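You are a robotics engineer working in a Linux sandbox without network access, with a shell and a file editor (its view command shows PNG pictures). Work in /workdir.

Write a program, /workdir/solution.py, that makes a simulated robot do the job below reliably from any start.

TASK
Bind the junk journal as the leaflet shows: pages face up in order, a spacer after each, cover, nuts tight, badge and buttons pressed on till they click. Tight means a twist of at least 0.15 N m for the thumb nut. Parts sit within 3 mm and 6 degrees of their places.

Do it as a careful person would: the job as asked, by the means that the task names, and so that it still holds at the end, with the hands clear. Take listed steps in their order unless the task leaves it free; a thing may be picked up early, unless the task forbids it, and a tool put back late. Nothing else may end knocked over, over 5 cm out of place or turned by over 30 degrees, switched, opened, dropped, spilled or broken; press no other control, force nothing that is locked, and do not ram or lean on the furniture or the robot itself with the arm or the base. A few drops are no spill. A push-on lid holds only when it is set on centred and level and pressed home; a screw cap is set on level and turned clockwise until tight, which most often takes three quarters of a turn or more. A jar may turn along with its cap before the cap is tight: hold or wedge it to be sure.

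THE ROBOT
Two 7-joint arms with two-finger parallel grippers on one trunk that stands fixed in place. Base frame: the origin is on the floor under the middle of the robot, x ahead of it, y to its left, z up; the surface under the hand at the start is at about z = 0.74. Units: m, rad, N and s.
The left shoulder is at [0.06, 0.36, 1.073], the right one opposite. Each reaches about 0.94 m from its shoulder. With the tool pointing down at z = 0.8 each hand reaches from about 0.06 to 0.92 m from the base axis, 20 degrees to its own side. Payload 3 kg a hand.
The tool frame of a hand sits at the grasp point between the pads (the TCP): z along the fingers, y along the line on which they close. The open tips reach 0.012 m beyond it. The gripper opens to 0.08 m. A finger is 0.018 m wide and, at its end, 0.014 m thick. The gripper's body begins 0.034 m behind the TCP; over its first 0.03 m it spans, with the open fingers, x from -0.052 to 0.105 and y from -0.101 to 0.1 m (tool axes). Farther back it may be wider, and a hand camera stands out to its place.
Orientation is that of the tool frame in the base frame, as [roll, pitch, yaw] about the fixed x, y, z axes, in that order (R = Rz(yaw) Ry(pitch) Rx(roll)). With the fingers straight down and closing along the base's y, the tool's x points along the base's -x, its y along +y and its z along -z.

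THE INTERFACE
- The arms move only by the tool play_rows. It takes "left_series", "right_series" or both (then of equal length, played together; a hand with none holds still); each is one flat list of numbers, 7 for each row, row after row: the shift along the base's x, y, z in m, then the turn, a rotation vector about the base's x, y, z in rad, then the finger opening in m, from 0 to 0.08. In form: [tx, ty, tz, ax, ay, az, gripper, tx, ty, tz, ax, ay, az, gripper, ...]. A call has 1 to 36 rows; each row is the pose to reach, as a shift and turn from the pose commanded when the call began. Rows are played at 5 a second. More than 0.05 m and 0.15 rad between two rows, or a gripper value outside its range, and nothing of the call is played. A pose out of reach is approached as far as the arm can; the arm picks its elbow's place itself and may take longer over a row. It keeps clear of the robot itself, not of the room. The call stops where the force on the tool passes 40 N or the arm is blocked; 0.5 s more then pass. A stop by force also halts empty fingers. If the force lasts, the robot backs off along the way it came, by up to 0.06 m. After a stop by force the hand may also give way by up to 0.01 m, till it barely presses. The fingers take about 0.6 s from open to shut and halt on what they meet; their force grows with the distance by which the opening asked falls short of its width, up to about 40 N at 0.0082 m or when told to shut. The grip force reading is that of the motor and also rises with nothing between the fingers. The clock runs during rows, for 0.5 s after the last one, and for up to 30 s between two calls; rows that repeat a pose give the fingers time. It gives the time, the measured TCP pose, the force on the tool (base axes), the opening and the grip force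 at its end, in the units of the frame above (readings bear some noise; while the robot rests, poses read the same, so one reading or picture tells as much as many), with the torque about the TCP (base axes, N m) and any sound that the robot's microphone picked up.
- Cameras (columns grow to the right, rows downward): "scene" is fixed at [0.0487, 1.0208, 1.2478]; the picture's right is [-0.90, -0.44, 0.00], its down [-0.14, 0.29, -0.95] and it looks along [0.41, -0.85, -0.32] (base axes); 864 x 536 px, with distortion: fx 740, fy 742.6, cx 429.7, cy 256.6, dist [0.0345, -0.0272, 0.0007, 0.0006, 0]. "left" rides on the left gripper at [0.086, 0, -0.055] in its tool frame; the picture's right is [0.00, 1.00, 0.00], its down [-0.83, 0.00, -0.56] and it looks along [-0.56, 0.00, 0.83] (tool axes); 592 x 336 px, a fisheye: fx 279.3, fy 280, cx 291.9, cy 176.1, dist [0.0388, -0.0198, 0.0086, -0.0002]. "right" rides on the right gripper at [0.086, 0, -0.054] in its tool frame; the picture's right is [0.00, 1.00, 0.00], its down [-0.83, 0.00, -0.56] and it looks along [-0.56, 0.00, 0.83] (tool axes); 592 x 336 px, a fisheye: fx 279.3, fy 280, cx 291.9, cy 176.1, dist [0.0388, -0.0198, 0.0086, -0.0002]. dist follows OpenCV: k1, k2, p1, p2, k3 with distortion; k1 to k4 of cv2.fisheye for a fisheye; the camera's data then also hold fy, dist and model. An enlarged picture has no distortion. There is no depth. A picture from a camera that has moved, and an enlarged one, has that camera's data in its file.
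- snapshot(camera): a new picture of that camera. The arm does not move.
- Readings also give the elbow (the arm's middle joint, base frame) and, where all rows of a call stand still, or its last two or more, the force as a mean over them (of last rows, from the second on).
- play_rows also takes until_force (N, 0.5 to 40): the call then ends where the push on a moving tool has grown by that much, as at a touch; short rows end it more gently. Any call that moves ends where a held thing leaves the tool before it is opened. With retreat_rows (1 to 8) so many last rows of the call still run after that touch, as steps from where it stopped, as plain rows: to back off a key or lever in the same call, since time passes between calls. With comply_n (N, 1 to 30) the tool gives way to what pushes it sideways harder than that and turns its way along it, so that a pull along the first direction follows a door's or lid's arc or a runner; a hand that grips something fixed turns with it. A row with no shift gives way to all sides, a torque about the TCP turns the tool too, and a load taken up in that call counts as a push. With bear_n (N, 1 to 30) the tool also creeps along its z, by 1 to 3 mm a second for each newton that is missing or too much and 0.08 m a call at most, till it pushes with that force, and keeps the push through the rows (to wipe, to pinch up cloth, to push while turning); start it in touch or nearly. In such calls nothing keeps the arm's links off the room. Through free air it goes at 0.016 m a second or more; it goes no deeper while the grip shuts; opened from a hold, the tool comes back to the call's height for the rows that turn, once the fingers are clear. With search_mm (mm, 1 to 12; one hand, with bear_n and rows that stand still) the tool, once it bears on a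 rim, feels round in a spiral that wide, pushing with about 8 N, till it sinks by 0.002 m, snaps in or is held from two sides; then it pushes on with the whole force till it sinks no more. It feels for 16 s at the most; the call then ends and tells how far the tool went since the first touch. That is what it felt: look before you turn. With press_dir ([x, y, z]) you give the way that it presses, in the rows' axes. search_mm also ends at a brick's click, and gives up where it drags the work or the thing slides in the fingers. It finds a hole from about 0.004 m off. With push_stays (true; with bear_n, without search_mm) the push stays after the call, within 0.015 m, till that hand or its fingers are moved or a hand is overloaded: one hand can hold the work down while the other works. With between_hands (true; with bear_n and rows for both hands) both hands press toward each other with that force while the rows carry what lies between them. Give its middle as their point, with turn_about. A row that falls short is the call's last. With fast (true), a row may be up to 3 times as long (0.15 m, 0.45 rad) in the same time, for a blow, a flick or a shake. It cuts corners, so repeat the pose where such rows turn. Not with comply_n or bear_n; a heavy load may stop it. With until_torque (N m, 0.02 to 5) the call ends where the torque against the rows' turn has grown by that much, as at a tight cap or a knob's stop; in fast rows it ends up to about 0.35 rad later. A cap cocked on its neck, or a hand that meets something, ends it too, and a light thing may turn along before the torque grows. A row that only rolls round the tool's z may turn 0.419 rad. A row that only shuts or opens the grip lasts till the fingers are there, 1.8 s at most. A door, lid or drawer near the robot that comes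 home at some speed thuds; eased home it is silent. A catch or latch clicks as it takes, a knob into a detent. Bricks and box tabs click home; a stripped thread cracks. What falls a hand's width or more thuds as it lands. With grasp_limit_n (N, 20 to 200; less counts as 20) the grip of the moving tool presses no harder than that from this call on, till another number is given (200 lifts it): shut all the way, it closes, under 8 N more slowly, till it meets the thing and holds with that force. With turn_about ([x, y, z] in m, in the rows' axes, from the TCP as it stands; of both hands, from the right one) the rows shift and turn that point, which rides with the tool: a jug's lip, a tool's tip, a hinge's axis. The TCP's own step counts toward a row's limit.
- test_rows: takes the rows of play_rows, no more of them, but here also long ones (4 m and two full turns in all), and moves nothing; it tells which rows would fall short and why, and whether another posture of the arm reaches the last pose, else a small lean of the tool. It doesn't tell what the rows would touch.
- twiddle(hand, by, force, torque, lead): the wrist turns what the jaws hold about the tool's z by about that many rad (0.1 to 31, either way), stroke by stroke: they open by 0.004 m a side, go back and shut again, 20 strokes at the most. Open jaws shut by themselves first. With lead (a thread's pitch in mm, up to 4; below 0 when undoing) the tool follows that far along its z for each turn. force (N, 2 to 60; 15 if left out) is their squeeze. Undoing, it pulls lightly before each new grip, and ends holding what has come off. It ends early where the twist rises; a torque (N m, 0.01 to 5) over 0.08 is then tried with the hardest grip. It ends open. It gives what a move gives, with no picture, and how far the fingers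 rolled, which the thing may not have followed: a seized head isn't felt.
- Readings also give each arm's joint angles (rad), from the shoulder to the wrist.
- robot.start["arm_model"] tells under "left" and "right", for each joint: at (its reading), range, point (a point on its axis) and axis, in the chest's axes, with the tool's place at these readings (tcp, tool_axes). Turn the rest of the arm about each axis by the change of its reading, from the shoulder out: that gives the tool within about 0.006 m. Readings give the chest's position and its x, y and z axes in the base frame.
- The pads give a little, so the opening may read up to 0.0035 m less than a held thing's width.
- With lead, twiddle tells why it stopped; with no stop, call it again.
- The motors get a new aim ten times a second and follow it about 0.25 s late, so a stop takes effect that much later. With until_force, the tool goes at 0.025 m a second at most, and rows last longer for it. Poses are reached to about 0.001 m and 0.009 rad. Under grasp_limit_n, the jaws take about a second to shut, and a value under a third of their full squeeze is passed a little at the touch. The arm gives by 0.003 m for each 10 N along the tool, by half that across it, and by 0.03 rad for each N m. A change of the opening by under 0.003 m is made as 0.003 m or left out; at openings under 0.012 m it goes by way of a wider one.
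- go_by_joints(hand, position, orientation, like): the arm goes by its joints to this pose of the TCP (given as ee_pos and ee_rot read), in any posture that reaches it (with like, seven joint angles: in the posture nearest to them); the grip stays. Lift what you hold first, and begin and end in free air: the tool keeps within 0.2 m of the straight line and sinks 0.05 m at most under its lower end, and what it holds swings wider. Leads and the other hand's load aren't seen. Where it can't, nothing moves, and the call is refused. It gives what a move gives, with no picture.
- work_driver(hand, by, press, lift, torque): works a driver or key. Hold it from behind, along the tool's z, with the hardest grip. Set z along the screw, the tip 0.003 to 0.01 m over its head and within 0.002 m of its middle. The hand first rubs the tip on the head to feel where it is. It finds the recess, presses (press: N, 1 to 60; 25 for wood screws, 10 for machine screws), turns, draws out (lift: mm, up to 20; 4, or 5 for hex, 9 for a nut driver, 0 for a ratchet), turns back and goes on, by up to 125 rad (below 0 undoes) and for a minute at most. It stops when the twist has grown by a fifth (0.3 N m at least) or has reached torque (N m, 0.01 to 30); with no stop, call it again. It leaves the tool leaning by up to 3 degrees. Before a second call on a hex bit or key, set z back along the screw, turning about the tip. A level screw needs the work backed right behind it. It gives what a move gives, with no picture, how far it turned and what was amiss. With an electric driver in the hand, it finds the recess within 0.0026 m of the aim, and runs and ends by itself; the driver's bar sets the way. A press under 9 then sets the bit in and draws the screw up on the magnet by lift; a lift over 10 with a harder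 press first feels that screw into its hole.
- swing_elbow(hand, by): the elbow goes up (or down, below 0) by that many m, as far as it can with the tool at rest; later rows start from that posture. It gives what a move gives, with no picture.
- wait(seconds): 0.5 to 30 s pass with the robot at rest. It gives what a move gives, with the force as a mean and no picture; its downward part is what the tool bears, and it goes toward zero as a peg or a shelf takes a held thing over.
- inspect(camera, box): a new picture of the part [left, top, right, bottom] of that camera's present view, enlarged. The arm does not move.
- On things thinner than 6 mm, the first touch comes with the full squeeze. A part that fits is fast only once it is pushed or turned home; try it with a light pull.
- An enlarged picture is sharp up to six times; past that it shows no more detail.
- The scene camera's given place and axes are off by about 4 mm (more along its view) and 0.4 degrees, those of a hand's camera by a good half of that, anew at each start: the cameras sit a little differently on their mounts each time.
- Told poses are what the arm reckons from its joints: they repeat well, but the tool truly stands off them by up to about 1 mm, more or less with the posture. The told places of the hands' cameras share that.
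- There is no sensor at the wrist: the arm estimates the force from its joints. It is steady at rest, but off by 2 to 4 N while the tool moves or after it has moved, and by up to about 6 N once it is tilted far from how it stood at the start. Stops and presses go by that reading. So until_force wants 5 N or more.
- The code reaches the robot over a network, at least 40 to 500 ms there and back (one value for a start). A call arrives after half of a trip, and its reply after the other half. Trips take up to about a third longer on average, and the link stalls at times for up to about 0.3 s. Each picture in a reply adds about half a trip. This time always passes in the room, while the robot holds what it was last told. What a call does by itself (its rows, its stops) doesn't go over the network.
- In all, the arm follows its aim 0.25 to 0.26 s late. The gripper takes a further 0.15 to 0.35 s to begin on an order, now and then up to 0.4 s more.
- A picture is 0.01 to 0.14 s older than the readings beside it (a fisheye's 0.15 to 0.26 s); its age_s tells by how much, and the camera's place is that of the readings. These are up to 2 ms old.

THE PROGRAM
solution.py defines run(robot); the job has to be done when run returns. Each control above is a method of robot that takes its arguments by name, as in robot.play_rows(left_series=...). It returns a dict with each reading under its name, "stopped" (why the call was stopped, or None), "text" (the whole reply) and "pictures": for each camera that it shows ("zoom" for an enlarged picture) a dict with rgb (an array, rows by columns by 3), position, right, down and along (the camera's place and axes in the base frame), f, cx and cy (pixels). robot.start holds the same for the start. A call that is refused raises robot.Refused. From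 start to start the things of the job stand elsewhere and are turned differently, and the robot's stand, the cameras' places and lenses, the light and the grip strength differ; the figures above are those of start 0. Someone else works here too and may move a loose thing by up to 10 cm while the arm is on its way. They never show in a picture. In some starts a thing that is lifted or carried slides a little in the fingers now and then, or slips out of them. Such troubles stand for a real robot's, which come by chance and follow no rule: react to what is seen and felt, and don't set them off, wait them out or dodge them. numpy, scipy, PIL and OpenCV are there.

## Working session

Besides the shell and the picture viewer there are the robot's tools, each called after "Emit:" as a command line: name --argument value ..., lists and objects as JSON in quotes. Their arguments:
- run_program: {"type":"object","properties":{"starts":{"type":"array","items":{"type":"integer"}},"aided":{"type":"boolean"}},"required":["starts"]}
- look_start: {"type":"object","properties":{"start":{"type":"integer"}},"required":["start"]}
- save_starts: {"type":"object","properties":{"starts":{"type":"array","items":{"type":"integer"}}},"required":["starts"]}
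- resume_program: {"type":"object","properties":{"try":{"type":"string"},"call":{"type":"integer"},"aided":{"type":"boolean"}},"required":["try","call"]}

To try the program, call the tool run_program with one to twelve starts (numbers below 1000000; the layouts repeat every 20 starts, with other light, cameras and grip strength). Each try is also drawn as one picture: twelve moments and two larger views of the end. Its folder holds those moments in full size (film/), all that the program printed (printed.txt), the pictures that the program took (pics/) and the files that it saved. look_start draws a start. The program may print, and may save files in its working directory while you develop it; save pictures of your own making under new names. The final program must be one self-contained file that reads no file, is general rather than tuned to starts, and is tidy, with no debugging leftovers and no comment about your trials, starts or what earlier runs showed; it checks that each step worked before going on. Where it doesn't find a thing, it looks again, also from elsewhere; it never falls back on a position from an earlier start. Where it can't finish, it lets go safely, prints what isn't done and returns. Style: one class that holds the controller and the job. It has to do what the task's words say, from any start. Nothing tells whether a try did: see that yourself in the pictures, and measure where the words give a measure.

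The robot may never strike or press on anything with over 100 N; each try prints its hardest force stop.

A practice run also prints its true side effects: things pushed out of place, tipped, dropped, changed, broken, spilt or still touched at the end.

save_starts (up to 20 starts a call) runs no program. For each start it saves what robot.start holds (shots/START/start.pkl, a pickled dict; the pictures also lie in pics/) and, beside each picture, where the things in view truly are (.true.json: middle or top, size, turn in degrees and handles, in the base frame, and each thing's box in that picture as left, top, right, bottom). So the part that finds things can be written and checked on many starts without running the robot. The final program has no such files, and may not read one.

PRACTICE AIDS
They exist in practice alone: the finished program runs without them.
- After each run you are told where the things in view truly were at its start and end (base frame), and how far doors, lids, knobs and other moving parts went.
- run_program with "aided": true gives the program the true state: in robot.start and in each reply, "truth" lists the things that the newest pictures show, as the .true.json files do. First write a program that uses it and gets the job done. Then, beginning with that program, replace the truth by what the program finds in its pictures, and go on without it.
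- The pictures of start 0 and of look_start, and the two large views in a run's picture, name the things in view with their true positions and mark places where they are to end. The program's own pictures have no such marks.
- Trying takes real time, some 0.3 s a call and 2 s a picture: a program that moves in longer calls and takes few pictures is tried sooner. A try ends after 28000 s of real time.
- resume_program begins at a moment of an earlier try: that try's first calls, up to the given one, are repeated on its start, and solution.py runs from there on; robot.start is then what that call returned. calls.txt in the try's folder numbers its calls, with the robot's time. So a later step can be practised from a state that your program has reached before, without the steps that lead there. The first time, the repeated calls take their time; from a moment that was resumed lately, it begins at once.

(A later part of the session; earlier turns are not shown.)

```bash
cd /workdir; cat runs/008_start0/log.txt | cut -c1-900; cat dev/t_nut.py; ls runs/008_start0
```

```text
    fit [0] nut [ 510.16 -116.08  740.11   -0.     -0.     -0.  ] moved [-0.24 -0.08  0.11 -0.   -0.   -0.  ] 0.99
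[431]   play right {'until_force': 8} [ 509.9  -115.9   757.2    -0.09    0.     -0.02] F [-1.0, -0.8, 1.6] w 30.0 None {}
[433] grip 21.6 39.5 [  0.36  -0.15 -17.5    0.09   0.    -0.32]
    fit [1] nut [674.58 -30.41 819.39  -0.4    0.02   0.18] moved [ 1.34  0.37 -0.37 -0.29 -0.07  0.  ] 1.0
[438] held [  1.7    0.22 -17.87  -0.29  -0.07   0.  ] 1.0
[445]   play right {'until_force': 6} [671.8  -31.   828.    -0.09   0.11  -0.32] F [0.6, -2.5, 1.8] w 21.6 stopped in row 9 (right hand): the force on the tool changed by as much as was asked; the  {}
[445] down [42.47 19.09 70.53 -0.09  0.11 -0.32]
    fit [2] nut [674.04 -30.55 809.57  -0.24  -0.18  -0.33] moved [ 0.36  0.03 -0.22 -0.15 -0.27  0.  ] 1.0
[445] held [  2.06   0.26 -18.09  -0.15  -0.27   0.  ] 1.0
[474] t: 474.3 | right_ee_pos: [0.6716, -0.0314, 0.8272] | right_ee_rot: [-3.141, -0.007, 3.108] | right_ft_force: [1.3, -1.8, -0.4] | right_mean force: [1.24, -1.71, -0.12] | right_ft_torque: [0.31, 0.16, -0.1] | right_width: 0.0349 | right_finger_force: 0.2 | fingers rolled: 6.301 | strokes: 4
    fit [3] nut [672.92 -31.18 809.33  -0.05  -0.     0.  ] moved [-0.07 -0.28  0.01 -0.05 -0.    0.  ] 1.0
[474] nut at [41.93 18.72 69.73 -0.05 -0.    0.  ]
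[474] [{'name': 'thumb nut', 'centre': [0.57, 0.024, 0.746], 'size': [0.023, 0.023, 0.012], 'yaw': -37.0, 'tilt': 0, 'foot_top_z': [0.74, 0.752]}, {'name': 'thumb nut', 'centre': [0.672, -0.031, 0.816], 'size': [0.023, 0.023, 0.012], 'yaw': -79.0, 'tilt': 0, 'foot_top_z': [0.81, 0.822]}]
[538] t: 537.6 | right_ee_pos: [0.6719, -0.0322, 0.8265] | right_ee_rot: [-3.138, -0.007, 1.523] | right_ft_force: [0.1, -1.5, 2.1] | right_mean force: [0.27, -1.24, 1.9] | right_ft_torque: [0.34, 0.18, -0.02] | right_width: 0.0347 | right_finger_force: 0.0 | fingers rolled: 17.279 | strokes: 7
    fit [4] nut [672.82 -31.33 807.42   0.08  -0.16  -0.  ] moved [-0.17 -0.43 -1.2   0.08 -0.16 -0.  ] 1.0
[538] nut at [41.83 18.57 67.82  0.08 -0.16 -0.  ]
[538] [{'name': 'thumb nut', 'centre': [0.57, 0.024, 0.746], 'size': [0.023, 0.023, 0.012], 'yaw': -37.0, 'tilt': 0, 'foot_top_z': [0.74, 0.752]}, {'name': 'thumb nut', 'centre': [0.672, -0.031, 0.814], 'size': [0.023, 0.023, 0.012], 'yaw': 13.0, 'tilt': 0, 'foot_top_z': [0.808, 0.82]}]
[614] t: 614.2 | right_ee_pos: [0.6721, -0.0317, 0.8259] | right_ee_rot: [3.126, 0.0, -2.813] | right_ft_force: [-0.8, -2.6, 1.3] | right_mean force: [-1.01, -2.4, 1.43] | right_ft_torque: [0.46, -0.05, 0.02] | right_width: 0.0344 | right_finger_force: 0.2 | fingers rolled: 14.416 | strokes: 8 | stopped: the twist at the wrist rose to the torque asked for
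    fit [5] nut [673.   -30.67 805.31  -0.02   0.12  -0.  ] moved [ 0.01  0.23 -2.72 -0.02  0.12 -0.  ] 0.99
[614] nut at [42.01 19.23 65.71 -0.02  0.12 -0.  ]
[614] [{'name': 'thumb nut', 'centre': [0.57, 0.024, 0.746], 'size': [0.023, 0.023, 0.012], 'yaw': -37.0, 'tilt': 0, 'foot_top_z': [0.74, 0.752]}, {'name': 'thumb nut', 'centre': [0.672, -0.031, 0.812], 'size': [0.023, 0.023, 0.012], 'yaw': -116.0, 'tilt': 0, 'foot_top_z': [0.806, 0.818]}]
    fit [6] nut [570.71  24.15 739.08  -0.     0.    89.95] moved [ 0.95  0.09 -0.92 -0.    0.   -0.  ] 0.8
[631]   play right {'until_force': 8} [571.    23.8  757.2    0.44  -0.11  89.87] F [0.3, -3.5, 1.6] w 30.4 None {}
[632] grip 21.8 39.9 [  0.35   0.06 -17.6   -0.44   0.     0.08]
    fit [7] nut [589.25 -30.17 819.27  -0.08  -0.03  -0.23] moved [ 0.78  0.28 -0.03  0.07 -0.09 -0.  ] 1.0
[639] held [  1.13   0.34 -17.63   0.07  -0.09  -0.  ] 1.0
[647]   play right {'until_force': 6} [588.3  -30.7  827.8    0.09  -0.11  -0.21] F [0.1, -1.9, 0.8] w 21.8 stopped in row 9 (right hand): the force on the tool changed by as much as was asked; the  {}
[647] down [-41.53  19.57  70.57   0.09  -0.11  -0.21]
    fit [8] nut [589.27 -30.32 809.86   0.14   0.03  -0.23] moved [ 0.   -0.13 -0.07 -0.02  0.14 -0.  ] 0.99
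[647] held [  1.13   0.21 -17.71  -0.02   0.14  -0.  ] 0.99
[676] t: 675.5 | right_ee_pos: [0.5874, -0.0316, 0.8274] | right_ee_rot: [-3.141, 0.002, 3.115] | right_ft_force: [-0.5, -1.6, 1.0] | right_mean force: [-0.42, -1.63, 0.93] | right_ft_torque: [0.29, 0.06, -0.04] | right_width: 0.0351 | right_finger_force: 0.0 | fingers rolled: 6.301 | strokes: 4
    fit [9] nut [589.04 -31.2  809.01   0.08   0.06   0.  ] moved [ 0.05 -0.3  -0.76  0.08  0.06  0.  ] 1.0
[676] nut at [-41.95  18.7   69.41   0.08   0.06   0.  ]
[676] [{'name': 'thumb nut', 'centre': [0.588, -0.031, 0.816], 'size': [0.023, 0.023, 0.012], 'yaw': -129.0, 'tilt': 0, 'foot_top_z': [0.81, 0.822]}, {'name': 'thumb nut', 'centre': [0.672, -0.031, 0.812], 'size': [0.023, 0.023, 0.012], 'yaw': -116.0, 'tilt': 0, 'foot_top_z': [0.806, 0.818]}]
[741] t: 740.7 | right_ee_pos: [0.5875, -0.0315, 0.8256] | right_ee_rot: [-3.14, -0.005, 1.363] | right_ft_force: [-2.8, -2.9, 0.6] | right_mean force: [-2.3, -2.96, 0.65] | right_ft_torque: [0.47, -0.13, 0.01] | right_width: 0.0351 | right_finger_force: 0.2 | fingers rolled: 17.453 | strokes: 7
    fit [10] nut [589.28 -31.27 807.     0.22   0.03   0.  ] moved [ 0.29 -0.37 -0.96  0.22  0.03  0.  ] 1.0
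[741] nut at [-41.71  18.63  67.4    0.22   0.03   0.  ]
[741] [{'name': 'thumb nut', 'centre': [0.588, -0.031, 0.814], 'size': [0.023, 0.023, 0.012], 'yaw': -52.0, 'tilt': 0, 'foot_top_z': [0.808, 0.82]}, {'name': 'thumb nut', 'centre': [0.672, -0.031, 0.812], 'size': [0.023, 0.023, 0.012], 'yaw': -116.0, 'tilt': 0, 'foot_top_z': [0.806, 0.818]}]
[809] t: 809.3 | right_ee_pos: [0.5875, -0.0318, 0.8244] | right_ee_rot: [3.134, -0.012, -2.658] | right_ft_force: [-1.7, -2.4, 0.2] | right_mean force: [-1.81, -2.5, 0.15] | right_ft_torque: [0.51, -0.07, 0.0] | right_width: 0.0347 | right_finger_force: 0.0 | fingers rolled: 13.98 | strokes: 7 | stopped: the twist at the wrist rose to the torque asked for
    fit [11] nut [589.27 -31.   805.36  -0.09   0.15  -0.  ] moved [ 0.28 -0.1  -1.4  -0.09  0.15 -0.  ] 0.99
[809] nut at [-41.72  18.9   65.76  -0.09   0.15  -0.  ]
[809] [{'name': 'thumb nut', 'centre': [0.588, -0.031, 0.812], 'size': [0.023, 0.023, 0.012], 'yaw': -164.0, 'tilt': 0, 'foot_top_z': [0.806, 0.818]}, {'name': 'thumb nut', 'centre': [0.672, -0.031, 0.812], 'size': [0.023, 0.023, 0.012], 'yaw': -116.0, 'tilt': 0, 'foot_top_z': [0.806, 0.818]}]
def restore0(robot):
    class F: start = _pk.load(open('/workdir/shots/0/start.pkl', 'rb'))
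    b = Binder(F); b.robot = robot; b.reading = robot.start
    b.mount_error['right'] = nudge([-1.2, 0.0, -0.19, 3.05e-3, -0.13e-3, -1.74e-3]); b.jig = b.jig_for['right'] = pose(630.99, -49.9, 739.6); b.table = 739.6
    return b
def short(r): return ' | '.join(l for l in r['text'].split('\n') if not l.startswith(('left', 'chest', 'right_joint', 'right_elbow', 'right joints')))
def truth_pose(t):
    return pose(t['centre'][0] * 1000, t['centre'][1] * 1000, t['foot_top_z'][0] * 1000, np.radians(t['yaw'] + 90))
def take(b, hand, kind, guess, tip, x=0.0, yaw=None):
    if yaw is not None: guess = pose(*guess[:3, 3], yaw)
    b.travel(hand, guess @ pose(x=x, z=tip + TIP + 45) @ DOWN)
    b.set_fingers(hand, SHAPES[kind]['width'] + 8)
    v = b.close_up_of(hand, kind, guess)
    g, s = match(v, kind, guess, 4, np.radians(np.arange(-2, 2.1, 0.5)) if yaw is None else (0,), 0.4)
    where, s = fit([v], kind, g, FREE if yaw is None else (3, 3, 1, 1e-3, 1e-3, 1e-4))
    where = at_height(levelled(where), guess[2, 3] - 740 + b.table)
    grip = where @ pose(x=x, z=tip + TIP) @ DOWN
    b.settle(hand, pose(z=15) @ grip)
    b.move(hand, grip, pace=5, until_force=8)
    b.set_fingers(hand, 0)
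    b.note('grip', b.width(hand), b.reading[hand + '_finger_force'], p6(inv(b.tool(hand) @ DOWN) @ where))
    held = inv(b.tool(hand)) @ where
    b.move(hand, pose(z=15) @ grip, pace=6)
    return held
def inhand(b, hand, kind, held):
    v = b.close_up_of(hand, kind, b.tool(hand) @ held)
    w, s = fit([v], kind, v['tool'] @ held, FREE if kind not in ('nut', 'button') else (2, 2, 1, .03, .03, 1e-4))
    b.note('held', p6(DOWN @ inv(v['tool']) @ w), s)
    return inv(v['tool']) @ w
def run(robot):
    b = restore0(robot); hand = 'right'; jig = b.jig
    for k, (guess, yaw) in enumerate(((pose(510, -116, 740), 0.0), (pose(570, 24, 740), 1.57))):
        b.set_fingers(hand, 50)
        held = take(b, hand, 'nut', guess, 5.0, yaw=yaw)
        goal = jig @ pose(*POSTS[k], POST_TOP + 4)
        held = inv(pose(yaw=0) @ DOWN) @ pose(*apply(DOWN, held[:3, 3]))
        b.travel(hand, goal @ inv(held)); b.move(hand, goal @ inv(held), rest=2)
        held = inhand(b, hand, 'nut', held)
        held = inv(DOWN) @ pose(*apply(DOWN, held[:3, 3]))
        b.settle(hand, goal @ inv(held))
        b.move(hand, pose(z=-14) @ b.tool(hand), pace=2, until_force=6)
        b.note('down', p6(inv(jig) @ b.tool(hand) @ held)); inhand(b, hand, 'nut', held)
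        for i in range(4):
            b.reading = robot.twiddle(hand=hand, by=6.3 if i == 0 else 25, force=15, torque=0.22, lead=1.0 if k == 0 else 0.8)
            b.note(short(b.reading)); b.opening[hand] = b.width(hand)
            w = jig @ pose(*POSTS[k], (inv(jig) @ b.tool(hand) @ held)[2, 3]); v = b.close_up_of(hand, 'nut', w)
            w, s = fit([v], 'nut', w, (.5, .5, 3, .01, .01, 1e-4), 2.5); b.note('nut at', p6(inv(jig) @ w))
            b.note([t for t in b.reading['truth'] if 'nut' in t['name']])
            if b.reading['stopped'] or 'tight' in b.reading['text']: break
        b.set_fingers(hand, 32); b.move(hand, at_height(b.tool(hand), b.table + 120))
calls.txt
film
film.png
fits.pkl
log.txt
pics
printed.txt
solution.py
v000.pkl
v001.pkl
v002.pkl
v003.pkl
v004.pkl
v005.pkl
v006.pkl
v007.pkl
v008.pkl
v009.pkl
v010.pkl
v011.pkl
```

```bash
cd /workdir; cat src/1_head.py
```

```text
"""Binds the junk journal: pages and spacers, cover, thumb nuts, badge and buttons.

Lengths are in mm, angles in rad; a pose is a 4 x 4 matrix. A part's frame lies in the middle of
its underside, with x toward its top end (the cut corners of a page, the crown of the mask).
"""
import cv2
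import numpy as np
from scipy.spatial.transform import Rotation

PAGE_ORDER = ("blue", "red", "yellow", "green", "purple")
TABLE_GUESS = 740.0
TIP = 12.0                        # the fingertips, beyond the tool's frame
CARRY = 105.0                     # height over the table at which the tool clears the posts
BACK_TOP, POST_TOP, POST_RADIUS = 20.0, 76.0, 2.5
POSTS = ((42.0, 19.0), (-42.0, 19.0))
BADGE_STUD = (0.0, -9.0)
BUTTON_STUDS = ((47.0, -11.0), (-47.0, -11.0))
SHOULDER = {"left": np.array([60.0, 360.0, 1073.0]), "right": np.array([60.0, -360.0, 1073.0])}
SIDE = {"left": 1.0, "right": -1.0}
DOWN = np.diag([-1.0, 1.0, -1.0, 1.0])


# ---------------------------------------------------------------- poses

def pose(x=0.0, y=0.0, z=0.0, yaw=0.0, pitch=0.0):
    matrix = np.eye(4)
    matrix[:3, :3] = Rotation.from_euler("yz", [pitch, yaw]).as_matrix()
    matrix[:3, 3] = x, y, z
    return matrix


def nudge(six):
    """The pose of a shift and a rotation vector."""
    matrix = np.eye(4)
    matrix[:3, :3] = cv2.Rodrigues(np.array(six[3:], float))[0]
    matrix[:3, 3] = six[:3]
    return matrix


def six_of(matrix):
    return np.r_[matrix[:3, 3], Rotation.from_matrix(matrix[:3, :3]).as_rotvec()]


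def inv(matrix):
    return np.linalg.inv(matrix)


def apply(matrix, points):
    return np.asarray(points, float) @ matrix[:3, :3].T + matrix[:3, 3]


def yaw_of(matrix):
    return np.arctan2(matrix[1, 0], matrix[0, 0])


def lean_of(matrix):
    return np.arccos(np.clip(abs(matrix[2, 2]), 0.0, 1.0))


def levelled(matrix):
    return pose(*matrix[:3, 3], yaw_of(matrix))


def at_height(matrix, z):
    return pose(z=z - matrix[2, 3]) @ matrix


def wrap(angle, middle=0.0, period=2 * np.pi):
    return (angle - middle + period / 2) % period - period / 2 + middle


def apart(first, second):
    """The level distance between two poses."""
    return np.linalg.norm(first[:2, 3] - second[:2, 3])


# ---------------------------------------------------------------- shapes
# Edges are rows of nine numbers: a point, the edge's direction there, and the normal of the face
# that has to be turned to the camera for the edge to show.

def rim(corners, z, step, closed=True, wall=False):
    """Edge samples along an anticlockwise polygon; with wall, only where its wall is seen."""
    corners = np.array(corners, float)
    ends = np.roll(corners, -1, axis=0)
    rows = []
    for a, b in list(zip(corners, ends))[:None if closed else -1]:
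        length = np.linalg.norm(b - a)
        along = (b - a) / length
        facing = (along[1], -along[0], 0) if wall else (0, 0, 1)
        count = max(1, round(length / step))
        rows += [(*(a + (b - a) * (i + 0.5) / count), z, *along, 0, *facing) for i in range(count)]
    return np.array(rows)


def box(x, y, half_x, half_y):
    return [(x - half_x, y - half_y), (x + half_x, y - half_y), (x + half_x, y + half_y), (x - half_x, y + half_y)]


def circle(x, y, radius, count):
    turn = np.arange(count) * 2 * np.pi / count
    return np.c_[x + radius * np.cos(turn), y + radius * np.sin(turn)]


def ring(x, y, radius, z, count, wall=False):
    return rim(circle(x, y, radius / np.cos(np.pi / count), count), z, np.inf, wall=wall)


def slab(corners, height, step):
    return np.vstack([rim(corners, height, step), rim(corners, 0.0, 2 * step, wall=True)])


def post_edges(eye):
    """The outline of the two round-tipped posts, as seen from eye."""
    rows = []
    for x, y in POSTS:
        ball = np.array([x, y, POST_TOP - POST_RADIUS])
        sight = (eye - ball) / np.linalg.norm(eye - ball)
        across = np.cross([0, 0, 1], sight)
        across /= np.linalg.norm(across)
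        up = np.cross(sight, across)
        for drop in np.linspace(2, 30, 8):
            rows += [(*(ball + side * POST_RADIUS * across - [0, 0, drop]), 0, 0, 1, *sight) for side in (-1, 1)]
        for turn in np.linspace(0.2, np.pi - 0.2, 8):
            out = np.cos(turn) * across + np.sin(turn) * up
            rows.append((*(ball + POST_RADIUS * out), *np.cross(sight, out), *sight))
    return np.array(rows)


SHEET = [(-68, -28), (59, -28), (68, -19), (68, 19), (59, 28), (-68, 28)]
STRIP = box(0, 0, 53, 7)
PLATE = box(0, 0, 90, 50)
HALF_MASK = [(22.6, 2.2), (21.7, 3.8), (20.3, 5.4), (18.7, 6.8), (16.7, 8.1), (14.9, 9.0), (12.8, 9.85), (9.0, 10.8),
             (4.2, 11.4), (0.6, 11.4), (0.7, 13.4), (0.2, 14.4), (-1.3, 15.15), (-3.4, 15.6), (-5.8, 15.45),
             (-7.4, 14.9), (-8.8, 14.2), (-10.0, 13.2), (-10.7, 12.0), (-11.0, 10.2), (-13.6, 9.4), (-16.0, 8.25),
             (-17.7, 7.2), (-19.5, 5.8), (-21.7, 3.3), (-22.6, 1.9)]
MASK = [(23.4, 0)] + HALF_MASK + [(-23.4, 0)] + [(x, -y) for x, y in HALF_MASK[::-1]]
BLOCKS = ([box(x, y, 7.95, 4.2) for x in (-56, 50) for y in (-32.7, 32.7)]
          + [box(x, 0, 4.65, 13.9) for x in (-73.2, 73.2)])

SHAPES = {
    "jig": dict(outline=PLATE, top=5.0, edges=np.vstack(
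        [rim(PLATE, 5.0, 7)] + [rim(block, 19.3, 4) for block in BLOCKS] + [ring(0, y, 3.5, 6.4, 10) for y in (-41, 41)])),
    "page": dict(outline=SHEET, top=2.5, width=56.0, edges=np.vstack(
        [slab(SHEET, 2.5, 3)] + [ring(x, y, 2.9, 2.5, 20) for x, y in POSTS])),
    "cover": dict(outline=SHEET, top=4.0, width=56.0, edges=np.vstack(
        [slab(SHEET, 4.0, 3), rim(box(0, 10, 65, 0.65), 4.0, 8), rim(box(*BADGE_STUD, 2.85, 2.85), 7.6, 2)]
        + [ring(x, y, 2.9, 4.0, 12) for x, y in POSTS] + [ring(x, y, 1.2, 8.9, 6) for x, y in BUTTON_STUDS])),
    "spacer": dict(outline=STRIP, top=6.0, width=14.0, edges=np.vstack(
        [slab(STRIP, 6.0, 2.5)] + [ring(x, 0, 2.95, 6.0, 24) for x, _ in POSTS])),
    "nut": dict(outline=circle(0, 0, 11.2, 24), top=12.0, width=22.5, edges=np.vstack(
        [ring(0, 0, 10.7, 12.0, 48), ring(0, 0, 3.36, 12.0, 32), ring(0, 0, 11.0, 3.0, 32, wall=True)])),
    "button": dict(outline=circle(0, 0, 8.5, 24), top=5.0, width=17.0, edges=np.vstack(
        [ring(0, 0, 8.5, 5.0, 48), ring(0, 0, 8.5, 0.1, 48, wall=True)])),
    "badge": dict(outline=MASK, top=8.0, width=31.0, edges=slab(MASK, 8.0, 1.5)),
}


# ---------------------------------------------------------------- pictures

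def project(view, points):
    """Pixels of points given in the camera's frame."""
    x, y, z = np.moveaxis(points, -1, 0)
    if view["dist"] is None:
        scale = 1 / np.maximum(z, 1.0)
    else:
        radius = np.maximum(np.hypot(x, y), 1e-9)
        angle = np.arctan2(radius, z)
        scale = angle * np.polyval([*view["dist"][::-1], 1.0], angle ** 2) / radius
    return np.stack([view["cx"] + view["fx"] * x * scale, view["cy"] + view["fy"] * y * scale], axis=-1)


def sample(image, pixels):
    pixels = pixels.astype(np.float32)
    return cv2.remap(image, pixels[..., 0], pixels[..., 1], cv2.INTER_LINEAR, borderMode=cv2.BORDER_REPLICATE)


def in_sight(view, points):
    """Which points of the base frame lie in the picture and are not hidden by the gripper."""
    seen = apply(inv(view["camera"]), points)
    pixels = project(view, seen)
    height, width = view["image"].shape[:2]
    clear = (seen[..., 2] > 10) & ((pixels > 3) & (pixels < [width - 4, height - 4])).all(axis=-1)
    to_tool = inv(view["tool"])
    eye = apply(to_tool, view["camera"][:3, 3])
    rays = apply(to_tool, points) - eye + 1e-9
    half = view["opening"] / 2
    for side in (-1, 1):
        for corners in (((-10, half - 0.3, -6), (10, half + 15.5, 13)), ((-12, half + 7, -38), (12, half + 26, -5)),
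                        ((-24, -1, -90), (24, 104, -35))):
            steps = [(np.multiply(corner, (1, side, 1)) - eye) / rays for corner in corners]
            enter, leave = np.minimum(*steps).max(axis=-1), np.maximum(*steps).min(axis=-1)
            clear &= (enter > leave) | (enter > 0.99) | (leave < 0)
    return clear


def plan_view(view, plane, half_x, half_y, grain):
    """The picture as drawn on the x-y plane of a pose: colours, where they are seen, and the x, y of each cell."""
    xs, ys = (grain * np.arange(-round(half / grain), round(half / grain) + 1) for half in (half_x, half_y))
    cells = np.stack(np.meshgrid(xs, ys, [0.0], indexing="ij"), axis=-1)[:, :, 0]
    points = apply(plane, cells)
    spread = grain * view["fx"] / np.linalg.norm(plane[:3, 3] - view["camera"][:3, 3])
    image = cv2.GaussianBlur(view["image"], (0, 0), 0.35 * spread) if spread > 1.5 else view["image"]
    return sample(image, project(view, apply(inv(view["camera"]), points))), in_sight(view, points), cells[..., :2]


def edge_maps(colours, seen):
    """How clear an edge runs through each cell of a plan view, for each of twelve directions."""
    logs = cv2.GaussianBlur(np.log(colours + 15), (0, 0), 0.7)
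    along_x, along_y = np.gradient(logs, axis=(0, 1))
    maps = []
    for turn in np.arange(12) * np.pi / 12:
        across = np.linalg.norm(along_y * np.cos(turn) - along_x * np.sin(turn), axis=2)
        along = np.linalg.norm(along_x * np.cos(turn) + along_y * np.sin(turn), axis=2)
        clear = np.maximum(across - along, 0)
        maps.append(np.where(seen, clear / (clear + 0.05), 0.25).astype(np.float32))
    return maps


def match_scores(maps, edges, yaw, grain):
    """How well the edges, turned by yaw, fit with their origin at each cell."""
    turned = apply(pose(yaw=yaw), edges[:, :3])[:, :2]
    bins = np.round((np.arctan2(edges[:, 4], edges[:, 3]) + yaw) * 12 / np.pi).astype(int) % 12
    rows, columns = maps[0].shape
    total = np.zeros((rows, columns), np.float32)
    for (i, j), index in zip(np.round(turned / grain).astype(int), bins):
        total[max(0, -i):rows - max(0, i), max(0, -j):columns - max(0, j)] += \
            maps[index][max(0, i):rows + min(0, i), max(0, j):columns + min(0, j)]
    return total / len(edges)


def top_edges(kind, eye):
    """The upper edges of a shape, cast from eye (in its frame) onto the plane of its top."""
    shape = SHAPES[kind]
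    edges = shape["edges"][shape["edges"][:, 8] > 0].copy()
    edges[:, :3] = eye + (edges[:, :3] - eye) * (eye[2] - shape["top"]) / (eye[2] - edges[:, 2:3])
    return edges


def match(view, kind, guess, span, yaws=(0.0,), grain=0.7):
    """The best pose within span of the guess, in the guess's plane, and its score."""
    shape = SHAPES[kind]
    size = np.linalg.norm(shape["outline"], axis=1).max() + span + 4
    colours, seen, cells = plan_view(view, guess @ pose(z=shape["top"]), size, size, grain)
    maps = edge_maps(colours, seen)
    eye = apply(inv(guess), view["camera"][:3, 3])
    allowed = np.linalg.norm(cells, axis=2) <= span
    best, best_score = guess, 0.0
    for yaw in yaws:
        scores = allowed * match_scores(maps, top_edges(kind, apply(pose(yaw=-yaw), eye)), yaw, grain)
        cell = np.unravel_index(scores.argmax(), scores.shape)
        if scores[cell] > best_score:
            best, best_score = guess @ pose(*cells[cell], yaw=yaw), float(scores[cell])
    return best, best_score


def trace(view, kind, where, reach):
    """Looks across each edge that should show, as far as reach, for the edge in the picture.

    Gives the model's points, the pixels found, the directions looked along, the pixels to a mm,
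    and the edges' contrast (zero where there is none).
    """
    eye = apply(inv(where), view["camera"][:3, 3])
    edges = SHAPES[kind]["edges"]
    if kind == "jig":
        edges = np.vstack([edges, post_edges(eye)])
    sight = eye - edges[:, :3]
    facing = (sight * edges[:, 6:]).sum(axis=1) > 0.1 * np.linalg.norm(sight, axis=1)
    edges = edges[facing & in_sight(view, apply(where, edges[:, :3]))]
    if len(edges) < 12:
        return None
    to_camera = inv(view["camera"]) @ where
    points = apply(to_camera, edges[:, :3])
    pixels = project(view, points)
    along = project(view, apply(to_camera, edges[:, :3] + 0.1 * edges[:, 3:6])) - pixels
    along /= np.linalg.norm(along, axis=1, keepdims=True)
    across = along[:, ::-1] * [-1, 1]
    scale = view["fx"] / np.linalg.norm(points, axis=1)
    width = np.maximum(reach * scale, 1.0)[:, None]
    count = int(4 * width.max()) + 6
    offsets = 0.5 * np.arange(-count, count + 1)
    line = pixels[:, None] + offsets[:, None] * across[:, None]
    stride = np.clip(0.15 * scale, 0.7, 2.0)[:, None, None] * along[:, None]
    profile = sum(sample(view["image"], line + i * stride) for i in range(-2, 3)) / 5
    slope = np.linalg.norm(profile[:, 4:] - profile[:, :-4], axis=2)
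    contrast = (slope / (profile[:, 2:-2].mean(axis=2) + 40))[:, 1:-1]
    before, middle, after, offsets = slope[:, :-2], slope[:, 1:-1], slope[:, 2:], offsets[3:-3]
    merit = (middle >= before) * (middle > after) * (contrast > 0.035) * contrast / (contrast + 0.15)
    merit = merit * np.exp(-0.5 * (offsets / width) ** 2) * (abs(offsets) < 2 * width + 1)
    peak = np.arange(len(edges)), merit.argmax(axis=1)
    bend = np.minimum(before[peak] - 2 * middle[peak] + after[peak], -1e-6)
    found = offsets[peak[1]] + np.clip(0.25 * (before[peak] - after[peak]) / bend, -0.5, 0.5)
    return edges[:, :3], pixels + found[:, None] * across, across, scale, contrast[peak] * (merit[peak] > 0)


def solve(misfit, start, slack, tolerance):
    """Robust least squares; slack is how far each unknown is expected to stray from zero."""
    values, slack = np.array(start, float), np.array(slack, float)
    for _ in range(4):
        errors, weights = misfit(values)
        slopes = np.array([(misfit(values + step)[0] - errors) / 1e-3 for step in np.diag(1e-3 * slack)]).T
        weights = weights / (1 + (errors / tolerance) ** 2) / tolerance ** 2
        normal = slopes.T @ (weights[:, None] * slopes) + np.eye(len(values))
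        values -= slack * np.linalg.solve(normal, slopes.T @ (weights * errors) + values / slack)
    return values


def edge_errors(view, where, traced):
    """The distances in mm between traced edges and those of the model, and their weights."""
    points, found, across, scale, contrast = traced
    pixels = project(view, apply(inv(view["camera"]) @ where, points))
    return ((pixels - found) * across).sum(axis=1) / scale, contrast / (contrast + 0.1)


def fit(views, kind, guess, slack, reach=1.5):
    """Lays a shape's edges on those in the pictures; gives its pose and the share of edges found there."""
    values = np.zeros(6)
    for width in np.geomspace(reach, 0.25, 6):
        traces = [(view, trace(view, kind, guess @ nudge(values), width)) for view in views]
        traces = [(view, traced) for view, traced in traces if traced]
        if not traces:
            return guess, 0.0

        def misfit(trial):
            where = guess @ nudge(trial)
            return np.hstack([edge_errors(view, where, traced) for view, traced in traces])

        values = solve(misfit, values, slack, 0.5 * width)
    errors, weights = misfit(values)
    scale = np.hstack([traced[3] for _, traced in traces])
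    near = abs(errors) < np.maximum(0.45 if kind == "nut" else 0.25, 0.9 / scale)
    return guess @ nudge(values), float(np.mean(near & (weights > 0)))


FREE = (3, 3, 3, 0.05, 0.05, 0.05)
FLAT = (3, 3, 0.3, 1e-3, 1e-3, 0.05)


class Unfinished(Exception):
    """A step could not be done."""
```

```bash
cd /workdir; cat src/2_ctrl.py; cat dev/hooks.py dev/build.sh dev/t_common.py dev/t_res.py dev/lib.py dev/show.py
```

```text
class Binder:
    """The controller of both arms and the job."""

    def __init__(self, robot):
        self.robot = robot
        self.reading = robot.start
        self.opening = {hand: 80.0 for hand in SIDE}
        self.lens = {hand: robot.start["pictures"][hand] for hand in SIDE}
        self.mount = {hand: inv(self.start_tool(hand)) @ self.told_camera(self.lens[hand]) for hand in SIDE}
        self.mount_error = {hand: np.eye(4) for hand in SIDE}
        self.table = TABLE_GUESS
        self.jig = None
        self.jig_for = {}

    # ------------------------------------------------------------ arms

    def start_tool(self, hand):
        tool = self.tool(hand)
        axes = np.array(self.robot.start["arm_model"][hand]["tool_axes"]) @ self.robot.start["chest axes"]
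        tool[:3, :3] = Rotation.from_matrix(axes.T).as_matrix()
        return tool

    def tool(self, hand):
        tool = pose(*np.multiply(self.reading[hand + "_ee_pos"], 1000))
        tool[:3, :3] = Rotation.from_euler("xyz", self.reading[hand + "_ee_rot"]).as_matrix()
        return tool

    def width(self, hand):
        return 1000 * self.reading[hand + "_width"]

    def heading(self, hand, tool):
        """The tool's yaw, unwrapped to the range through which that wrist turns."""
        return wrap(yaw_of(tool @ DOWN), -1.4 * SIDE[hand])

    def play(self, hand, tools, **options):
        """Plays one row for each tool pose; gives the reason of a stop, if any."""
        start = self.tool(hand)
        series = []
        for tool in tools:
            turn = Rotation.from_matrix(tool[:3, :3] @ start[:3, :3].T).as_rotvec()
            series += [*(tool[:3, 3] - start[:3, 3]) / 1000, *turn, self.opening[hand] / 1000]
        self.reading = self.robot.play_rows(**{hand + "_series": [float(value) for value in series]}, **options)
        return self.reading["stopped"]

    def move(self, hand, *goals, pace=40.0, rest=1, **options):
        """Goes along straight lines through the goals, by pace mm a row; gives the reason of a stop, if any."""
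        tools, last = [], self.tool(hand)
        for goal in goals:
            turn = self.heading(hand, goal) - self.heading(hand, last)
            lean = six_of(inv(last) @ pose(yaw=-turn) @ goal)[3:]
            shift = goal[:3, 3] - last[:3, 3]
            count = int(max(np.linalg.norm(shift) / pace, (abs(turn) + np.linalg.norm(lean)) / 0.13)) + 1
            for part in np.arange(1, count + 1) / count:
                tool = pose(yaw=part * turn) @ last @ nudge([0, 0, 0, *(part * lean)])
                tool[:3, 3] = last[:3, 3] + part * shift
                tools.append(tool)
            last = goal
        while tools:
            count = 20 if abs(self.heading(hand, last) - self.heading(hand, self.tool(hand))) > 2.5 else 30
            rows, tools = tools[:count], tools[count:]
            stop = self.play(hand, rows + ([] if tools else [last] * rest), **options)
            if stop:
                return stop
        return None

    def settle(self, hand, goal):
        """Goes to the goal and takes out what the arm fell short by."""
        for _ in range(4):
            stop = self.move(hand, goal, pace=15.0)
            error = six_of(inv(goal) @ self.tool(hand))
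            if stop or (np.linalg.norm(error[:2]) < 0.3 and abs(error[2]) < 0.5 and np.linalg.norm(error[3:]) < 0.004):
                break
        return stop

    def travel(self, hand, goal):
        """Goes up, over and down to the goal, clear of the posts."""
        start, safe = self.tool(hand), self.table + CARRY
        goals = [goal]
        if apart(start, goal) > 15 or abs(self.heading(hand, goal) - self.heading(hand, start)) > 0.3:
            goals = [at_height(tool, safe) for tool in (start, goal) if tool[2, 3] < safe - 3] + goals
        return self.move(hand, *goals)

    def set_fingers(self, hand, opening, **options):
        self.opening[hand] = opening
        self.play(hand, [self.tool(hand)] * 3, **options)

    def park(self, hand):
        self.travel(hand, pose(400, 400 * SIDE[hand], self.table + 230) @ DOWN)

    def in_reach(self, hand, tool):
        wrist = tool[:3, 3] - 207 * tool[:3, 2] - SHOULDER[hand]
        return np.linalg.norm(wrist) < 795

    # ------------------------------------------------------------ cameras

    @staticmethod
    def told_camera(picture):
        camera = pose(*np.multiply(picture["position"], 1000))
        camera[:3, :3] = Rotation.from_matrix(np.c_[picture["right"], picture["down"], picture["along"]]).as_matrix()
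        return camera

    def view_of(self, hand, picture):
        told = self.told_camera(picture)
        return dict(camera=told @ self.mount_error[hand], tool=told @ inv(self.mount[hand]), opening=self.width(hand),
                    image=cv2.GaussianBlur(picture["rgb"].astype(np.float32), (0, 0), 0.7),
                    fx=picture["f"], fy=picture.get("fy", picture["f"]), cx=picture["cx"], cy=picture["cy"],
                    dist=picture.get("dist"))

    def snapshot(self, hand):
        return self.view_of(hand, self.robot.snapshot(camera=hand)["pictures"][hand])

    def close_up(self, hand, points):
        """An enlarged picture that takes in these points."""
        lens = self.view_of(hand, self.lens[hand])
        camera = self.tool(hand) @ self.mount[hand] @ self.mount_error[hand]
        pixels = project(lens, apply(inv(camera), points))
        size = np.array(lens["image"].shape[1::-1])
        middle = np.clip((pixels.min(axis=0) + pixels.max(axis=0)) / 2, 30, size - 30)
        half = np.maximum(np.ptp(pixels, axis=0) / 2, 40)
        corners = np.r_[np.maximum(middle - half, 0), np.minimum(middle + half, size)]
        reply = self.robot.inspect(camera=hand, box=[int(value) for value in corners])
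        return self.view_of(hand, reply["pictures"]["zoom"])

    def close_up_of(self, hand, kind, where, margin=6.0):
        shape = SHAPES[kind]
        half_x, half_y = np.abs(shape["outline"]).max(axis=0) + margin
        return self.close_up(hand, apply(where, [(x, y, shape["top"]) for x, y in box(0, 0, half_x, half_y)]))

    def aim(self, hand, point, distance, yaw=0.0, pitch=0.6):
        """Points the camera at a point, from straight above as far as pitch (0.6) and the arm's reach allow."""
        for lean in np.arange(pitch, -0.31, -0.1):
            tool = pose(yaw=yaw, pitch=lean) @ DOWN
            tool[:3, 3] = point - apply(tool @ self.mount[hand], [0, 0, distance])
            if self.in_reach(hand, tool):
                break
        self.travel(hand, tool)

    # ------------------------------------------------------------ the jig

    def find_jig(self):
        for x, y in ((580, -130), (480, -250), (680, -50), (580, -350), (580, 100)):
            hand = "right" if y < 0 else "left"
            self.park("left" if y < 0 else "right")
            self.aim(hand, np.array([x, y, self.table]), 410)
            view = self.snapshot(hand)
            guess, _ = match(view, "jig", pose(x, y, self.table), 230, np.radians(np.arange(-24, 25, 3)), grain=2.0)
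            view = self.close_up_of(hand, "jig", guess, margin=25)
            guess, _ = match(view, "jig", guess, 12, np.radians(np.arange(-3, 3.1, 0.5)))
            guess, share = fit([view], "jig", guess, FREE)
            if share > 0.6:
                self.jig = at_height(levelled(guess), self.table)
                return
        raise Unfinished("the jig with the back cover was not found")

    def calibrate(self, hand):
        """Finds how the camera sits on the hand, and where this arm meets the jig, from several sides."""
        middle, yaw = apply(self.jig, [0, 0, 25]), yaw_of(self.jig)
        sightings = []
        for turn, pitch in ((0.0, 0.6), (0.9, 0.2), (-0.9, 0.2), (0.0, -0.15), (0.0, None)):
            if pitch is None:
                self.travel(hand, self.jig @ pose(z=POST_TOP + 16) @ DOWN)
            else:
                self.aim(hand, middle, 235, yaw + turn, pitch)
            view = self.close_up_of(hand, "jig", self.jig)
            guess, _ = match(view, "jig", self.jig, 10, np.radians(np.arange(-1.5, 1.6, 0.5)))
            where, share = fit([view], "jig", guess, FREE)
            if share > 0.6:
                sightings.append((view["camera"], inv(view["camera"]) @ where))
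        if len(sightings) < 4 or share <= 0.6:
            raise Unfinished("the %s camera could not be calibrated on the jig" % hand)

        def misfit(values):
            jig = self.jig @ nudge(values[6:])
            errors = np.hstack([six_of(inv(jig) @ camera @ nudge(values[:6]) @ seen) * [1, 1, 1, 300, 300, 300]
                                for camera, seen in sightings])
            return errors, np.ones_like(errors)

        slack = [2.5] * 3 + [0.005] * 3 + [8, 8, 3, 5e-4, 5e-4, 0.03]
        values = solve(misfit, solve(misfit, np.zeros(12), slack, 3.0), slack, 0.4)
        self.mount_error[hand] = nudge(values[:6])
        camera, seen = sightings[-1]
        tips = camera @ self.mount_error[hand] @ seen @ pose(y=POSTS[0][1], z=POST_TOP)
        self.jig_for[hand] = levelled(tips) @ pose(y=-POSTS[0][1], z=-POST_TOP)
        self.jig = self.jig_for[hand]
        self.table = self.jig[2, 3]
        self.note("calibrated", hand, values * ([1] * 3 + [1000] * 3 + [1] * 3 + [1000] * 3), six_of(self.jig), misfit(values)[0].std())

    def note(self, *a):
        pass

# ======== development hooks
import pickle as _pk, time as _time
np.set_printoptions(precision=2, suppress=True, linewidth=200)
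_LOG = open('log.txt', 'w'); _VIEWS = []
def _note(self, *a):
    print('[%.0f]' % self.reading['t'], *[round(float(x), 2) if isinstance(x, (float, np.floating)) else x for x in a], file=_LOG, flush=True)
Binder.note = _note
def p6(T): return np.r_[T[:3, 3], np.degrees(Rotation.from_matrix(T[:3, :3]).as_euler('xyz'))]
_vo = Binder.view_of
def _view_of(self, hand, picture):
    v = _vo(self, hand, picture)
    if picture is not self.lens[hand]:
        v['n'] = len(_VIEWS); _VIEWS.append(1)
        _pk.dump({**{k: x for k, x in v.items() if k != 'image'}, 'jpg': cv2.imencode('.webp', picture['rgb'], [cv2.IMWRITE_WEBP_QUALITY, 98])[1], 'hand': hand, 'table': self.table, 'jig': self.jig}, open('v%03d.pkl' % v['n'], 'wb'))
    return v
Binder.view_of = _view_of
_fit = fit; _FITS = open('fits.pkl', 'wb')
def fit(views, kind, guess, slack, *a, **k):
    w, s = _fit(views, kind, guess, slack, *a, **k)
    print('    fit', [v['n'] for v in views], kind, p6(w), 'moved', p6(inv(guess) @ w), round(s, 2), file=_LOG, flush=True)
    _pk.dump(([v['n'] for v in views], kind, guess, slack, w, s), _FITS); _FITS.flush()
    return w, s
_play = Binder.play
def _play2(self, hand, tools, **o):
    stop = _play(self, hand, tools, **o); r = self.reading
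    extra = {k: v for k, v in r.items() if 'sound' in k or 'heard' in k or 'search' in k}
    if stop or o or extra: self.note('  play', hand, o, p6(self.tool(hand) @ DOWN), 'F', r[hand + '_ft_force'], 'w', self.width(hand), str(stop)[:90], extra)
    return stop
Binder.play = _play2
#!/bin/bash
# build.sh [test tail]: development build; with no argument, the job with hooks
cd /workdir; cat src/*.py dev/hooks.py $1 > solution.py; python3 -m py_compile solution.py
def truth_pose(t):
    return pose(t['centre'][0] * 1000, t['centre'][1] * 1000, t['foot_top_z'][0] * 1000, np.radians(t['yaw'] + 90))
def take(b, hand, kind, guess, tip, x=0.0, yaw=None):
    if yaw is not None: guess = pose(*guess[:3, 3], yaw)
    b.travel(hand, guess @ pose(x=x, z=tip + TIP + 45) @ DOWN)
    b.set_fingers(hand, SHAPES[kind]['width'] + 8)
    v = b.close_up_of(hand, kind, guess)
    g, s = match(v, kind, guess, 4, np.radians(np.arange(-2, 2.1, 0.5)) if yaw is None else (0,), 0.4)
    where, s = fit([v], kind, g, FREE if yaw is None else (3, 3, 1, 1e-3, 1e-3, 1e-4))
    where = at_height(levelled(where), guess[2, 3] - 740 + b.table)
    grip = where @ pose(x=x, z=tip + TIP) @ DOWN
    b.settle(hand, pose(z=15) @ grip)
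    b.move(hand, grip, pace=5, until_force=8)
    b.set_fingers(hand, 0)
    b.note('grip', b.width(hand), b.reading[hand + '_finger_force'], p6(inv(b.tool(hand) @ DOWN) @ where))
    held = inv(b.tool(hand)) @ where
    b.move(hand, pose(z=15) @ grip, pace=6)
    return held
def inhand(b, hand, kind, held):
    v = b.close_up_of(hand, kind, b.tool(hand) @ held)
    w, s = fit([v], kind, v['tool'] @ held, FREE if kind not in ('nut', 'button') else (2, 2, 1, .03, .03, 1e-4))
    b.note('held', p6(DOWN @ inv(v['tool']) @ w), s)
    return inv(v['tool']) @ w
def restore0(robot):
    class F: start = _pk.load(open('/workdir/shots/0/start.pkl', 'rb'))
    b = Binder(F); b.robot = robot; b.reading = robot.start
    b.mount_error['right'] = nudge([-1.2, 0.0, -0.19, 3.05e-3, -0.13e-3, -1.74e-3]); b.jig = b.jig_for['right'] = pose(630.99, -49.9, 739.6); b.table = 739.6
    return b
def short(r): return ' | '.join(l for l in r['text'].split('\n') if not l.startswith(('left', 'chest', 'right_joint', 'right_elbow', 'right joints')))
import sys, glob, pickle
exec(''.join(open(f).read() for f in sorted(glob.glob('/workdir/src/*.py'))))
np.set_printoptions(precision=2, suppress=True, linewidth=200)
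def p6(T): return np.r_[T[:3, 3], np.degrees(Rotation.from_matrix(T[:3, :3]).as_euler('xyz'))]
def loadv(run, n):
    v = pickle.load(open(f'/workdir/runs/{run}/v{n:03d}.pkl', 'rb')); v['rgb'] = cv2.imdecode(v['jpg'], 1); v['n'] = n
    v['image'] = cv2.GaussianBlur(v['rgb'].astype(np.float32), (0, 0), 0.7); return v
def fits(run):
    f = open(f'/workdir/runs/{run}/fits.pkl', 'rb'); out = []
    while True:
        try: out.append(pickle.load(f))
        except EOFError: return out
def draw(v, items=(), label=''):
    im = v['rgb'].copy()
    for kind, where in items:
        t = trace(v, kind, where, 0.25)
        if t is None: continue
        e, w = edge_errors(v, where, t)
        for u, a, b in zip(project(v, apply(inv(v['camera']) @ where, t[0])), e, w):
            cv2.circle(im, tuple((u * 8).round().astype(int)), 7, (0, 255, 255) if abs(a) < 0.3 and b > 0 else (255, 0, 255), -1, cv2.LINE_AA, 3)
    im = np.ascontiguousarray(im[::-1, ::-1]); cv2.putText(im, f"{v['n']} {label}", (3, 16), 0, 0.55, (0, 255, 255), 1, cv2.LINE_AA)
    return im
def sheet(ims, out='/workdir/dev/v.png', cols=4, scale=0.75):
    H = max(i.shape[0] for i in ims); W = max(i.shape[1] for i in ims); cols = min(cols, len(ims))
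    M = np.zeros((H * ((len(ims) + cols - 1) // cols), W * cols, 3), np.uint8)
    for k, i in enumerate(ims): M[H * (k // cols):H * (k // cols) + i.shape[0], W * (k % cols):W * (k % cols) + i.shape[1]] = i
    cv2.imwrite(out, cv2.resize(M, None, fx=scale, fy=scale, interpolation=cv2.INTER_AREA)[..., ::-1])
# show.py [scale=..] run:n,n,n-m ...
exec(open('/workdir/dev/lib.py').read())
ims = []; opt = dict(scale=0.75, cols=4, raw=0)
for a in sys.argv[1:]:
    if '=' in a: k, x = a.split('='); opt[k] = type(opt[k])(x); continue
    run, ns = a.split(':'); F = fits(run)
    for part in ns.split(','):
        lo, hi = (part.split('-') * 2)[:2]
        for n in range(int(lo), int(hi) + 1):
            f = [x for x in F if n in x[0]]; f = [] if opt['raw'] else sorted(f, key=lambda x: x[5])[-1:]
            ims.append(draw(loadv(run, n), [(x[1], x[4]) for x in f], run.split('_')[1] + ' ' + ' '.join(f'{x[1]} {x[5]:.2f}' for x in f)))
sheet(ims, cols=opt['cols'], scale=opt['scale'])
```

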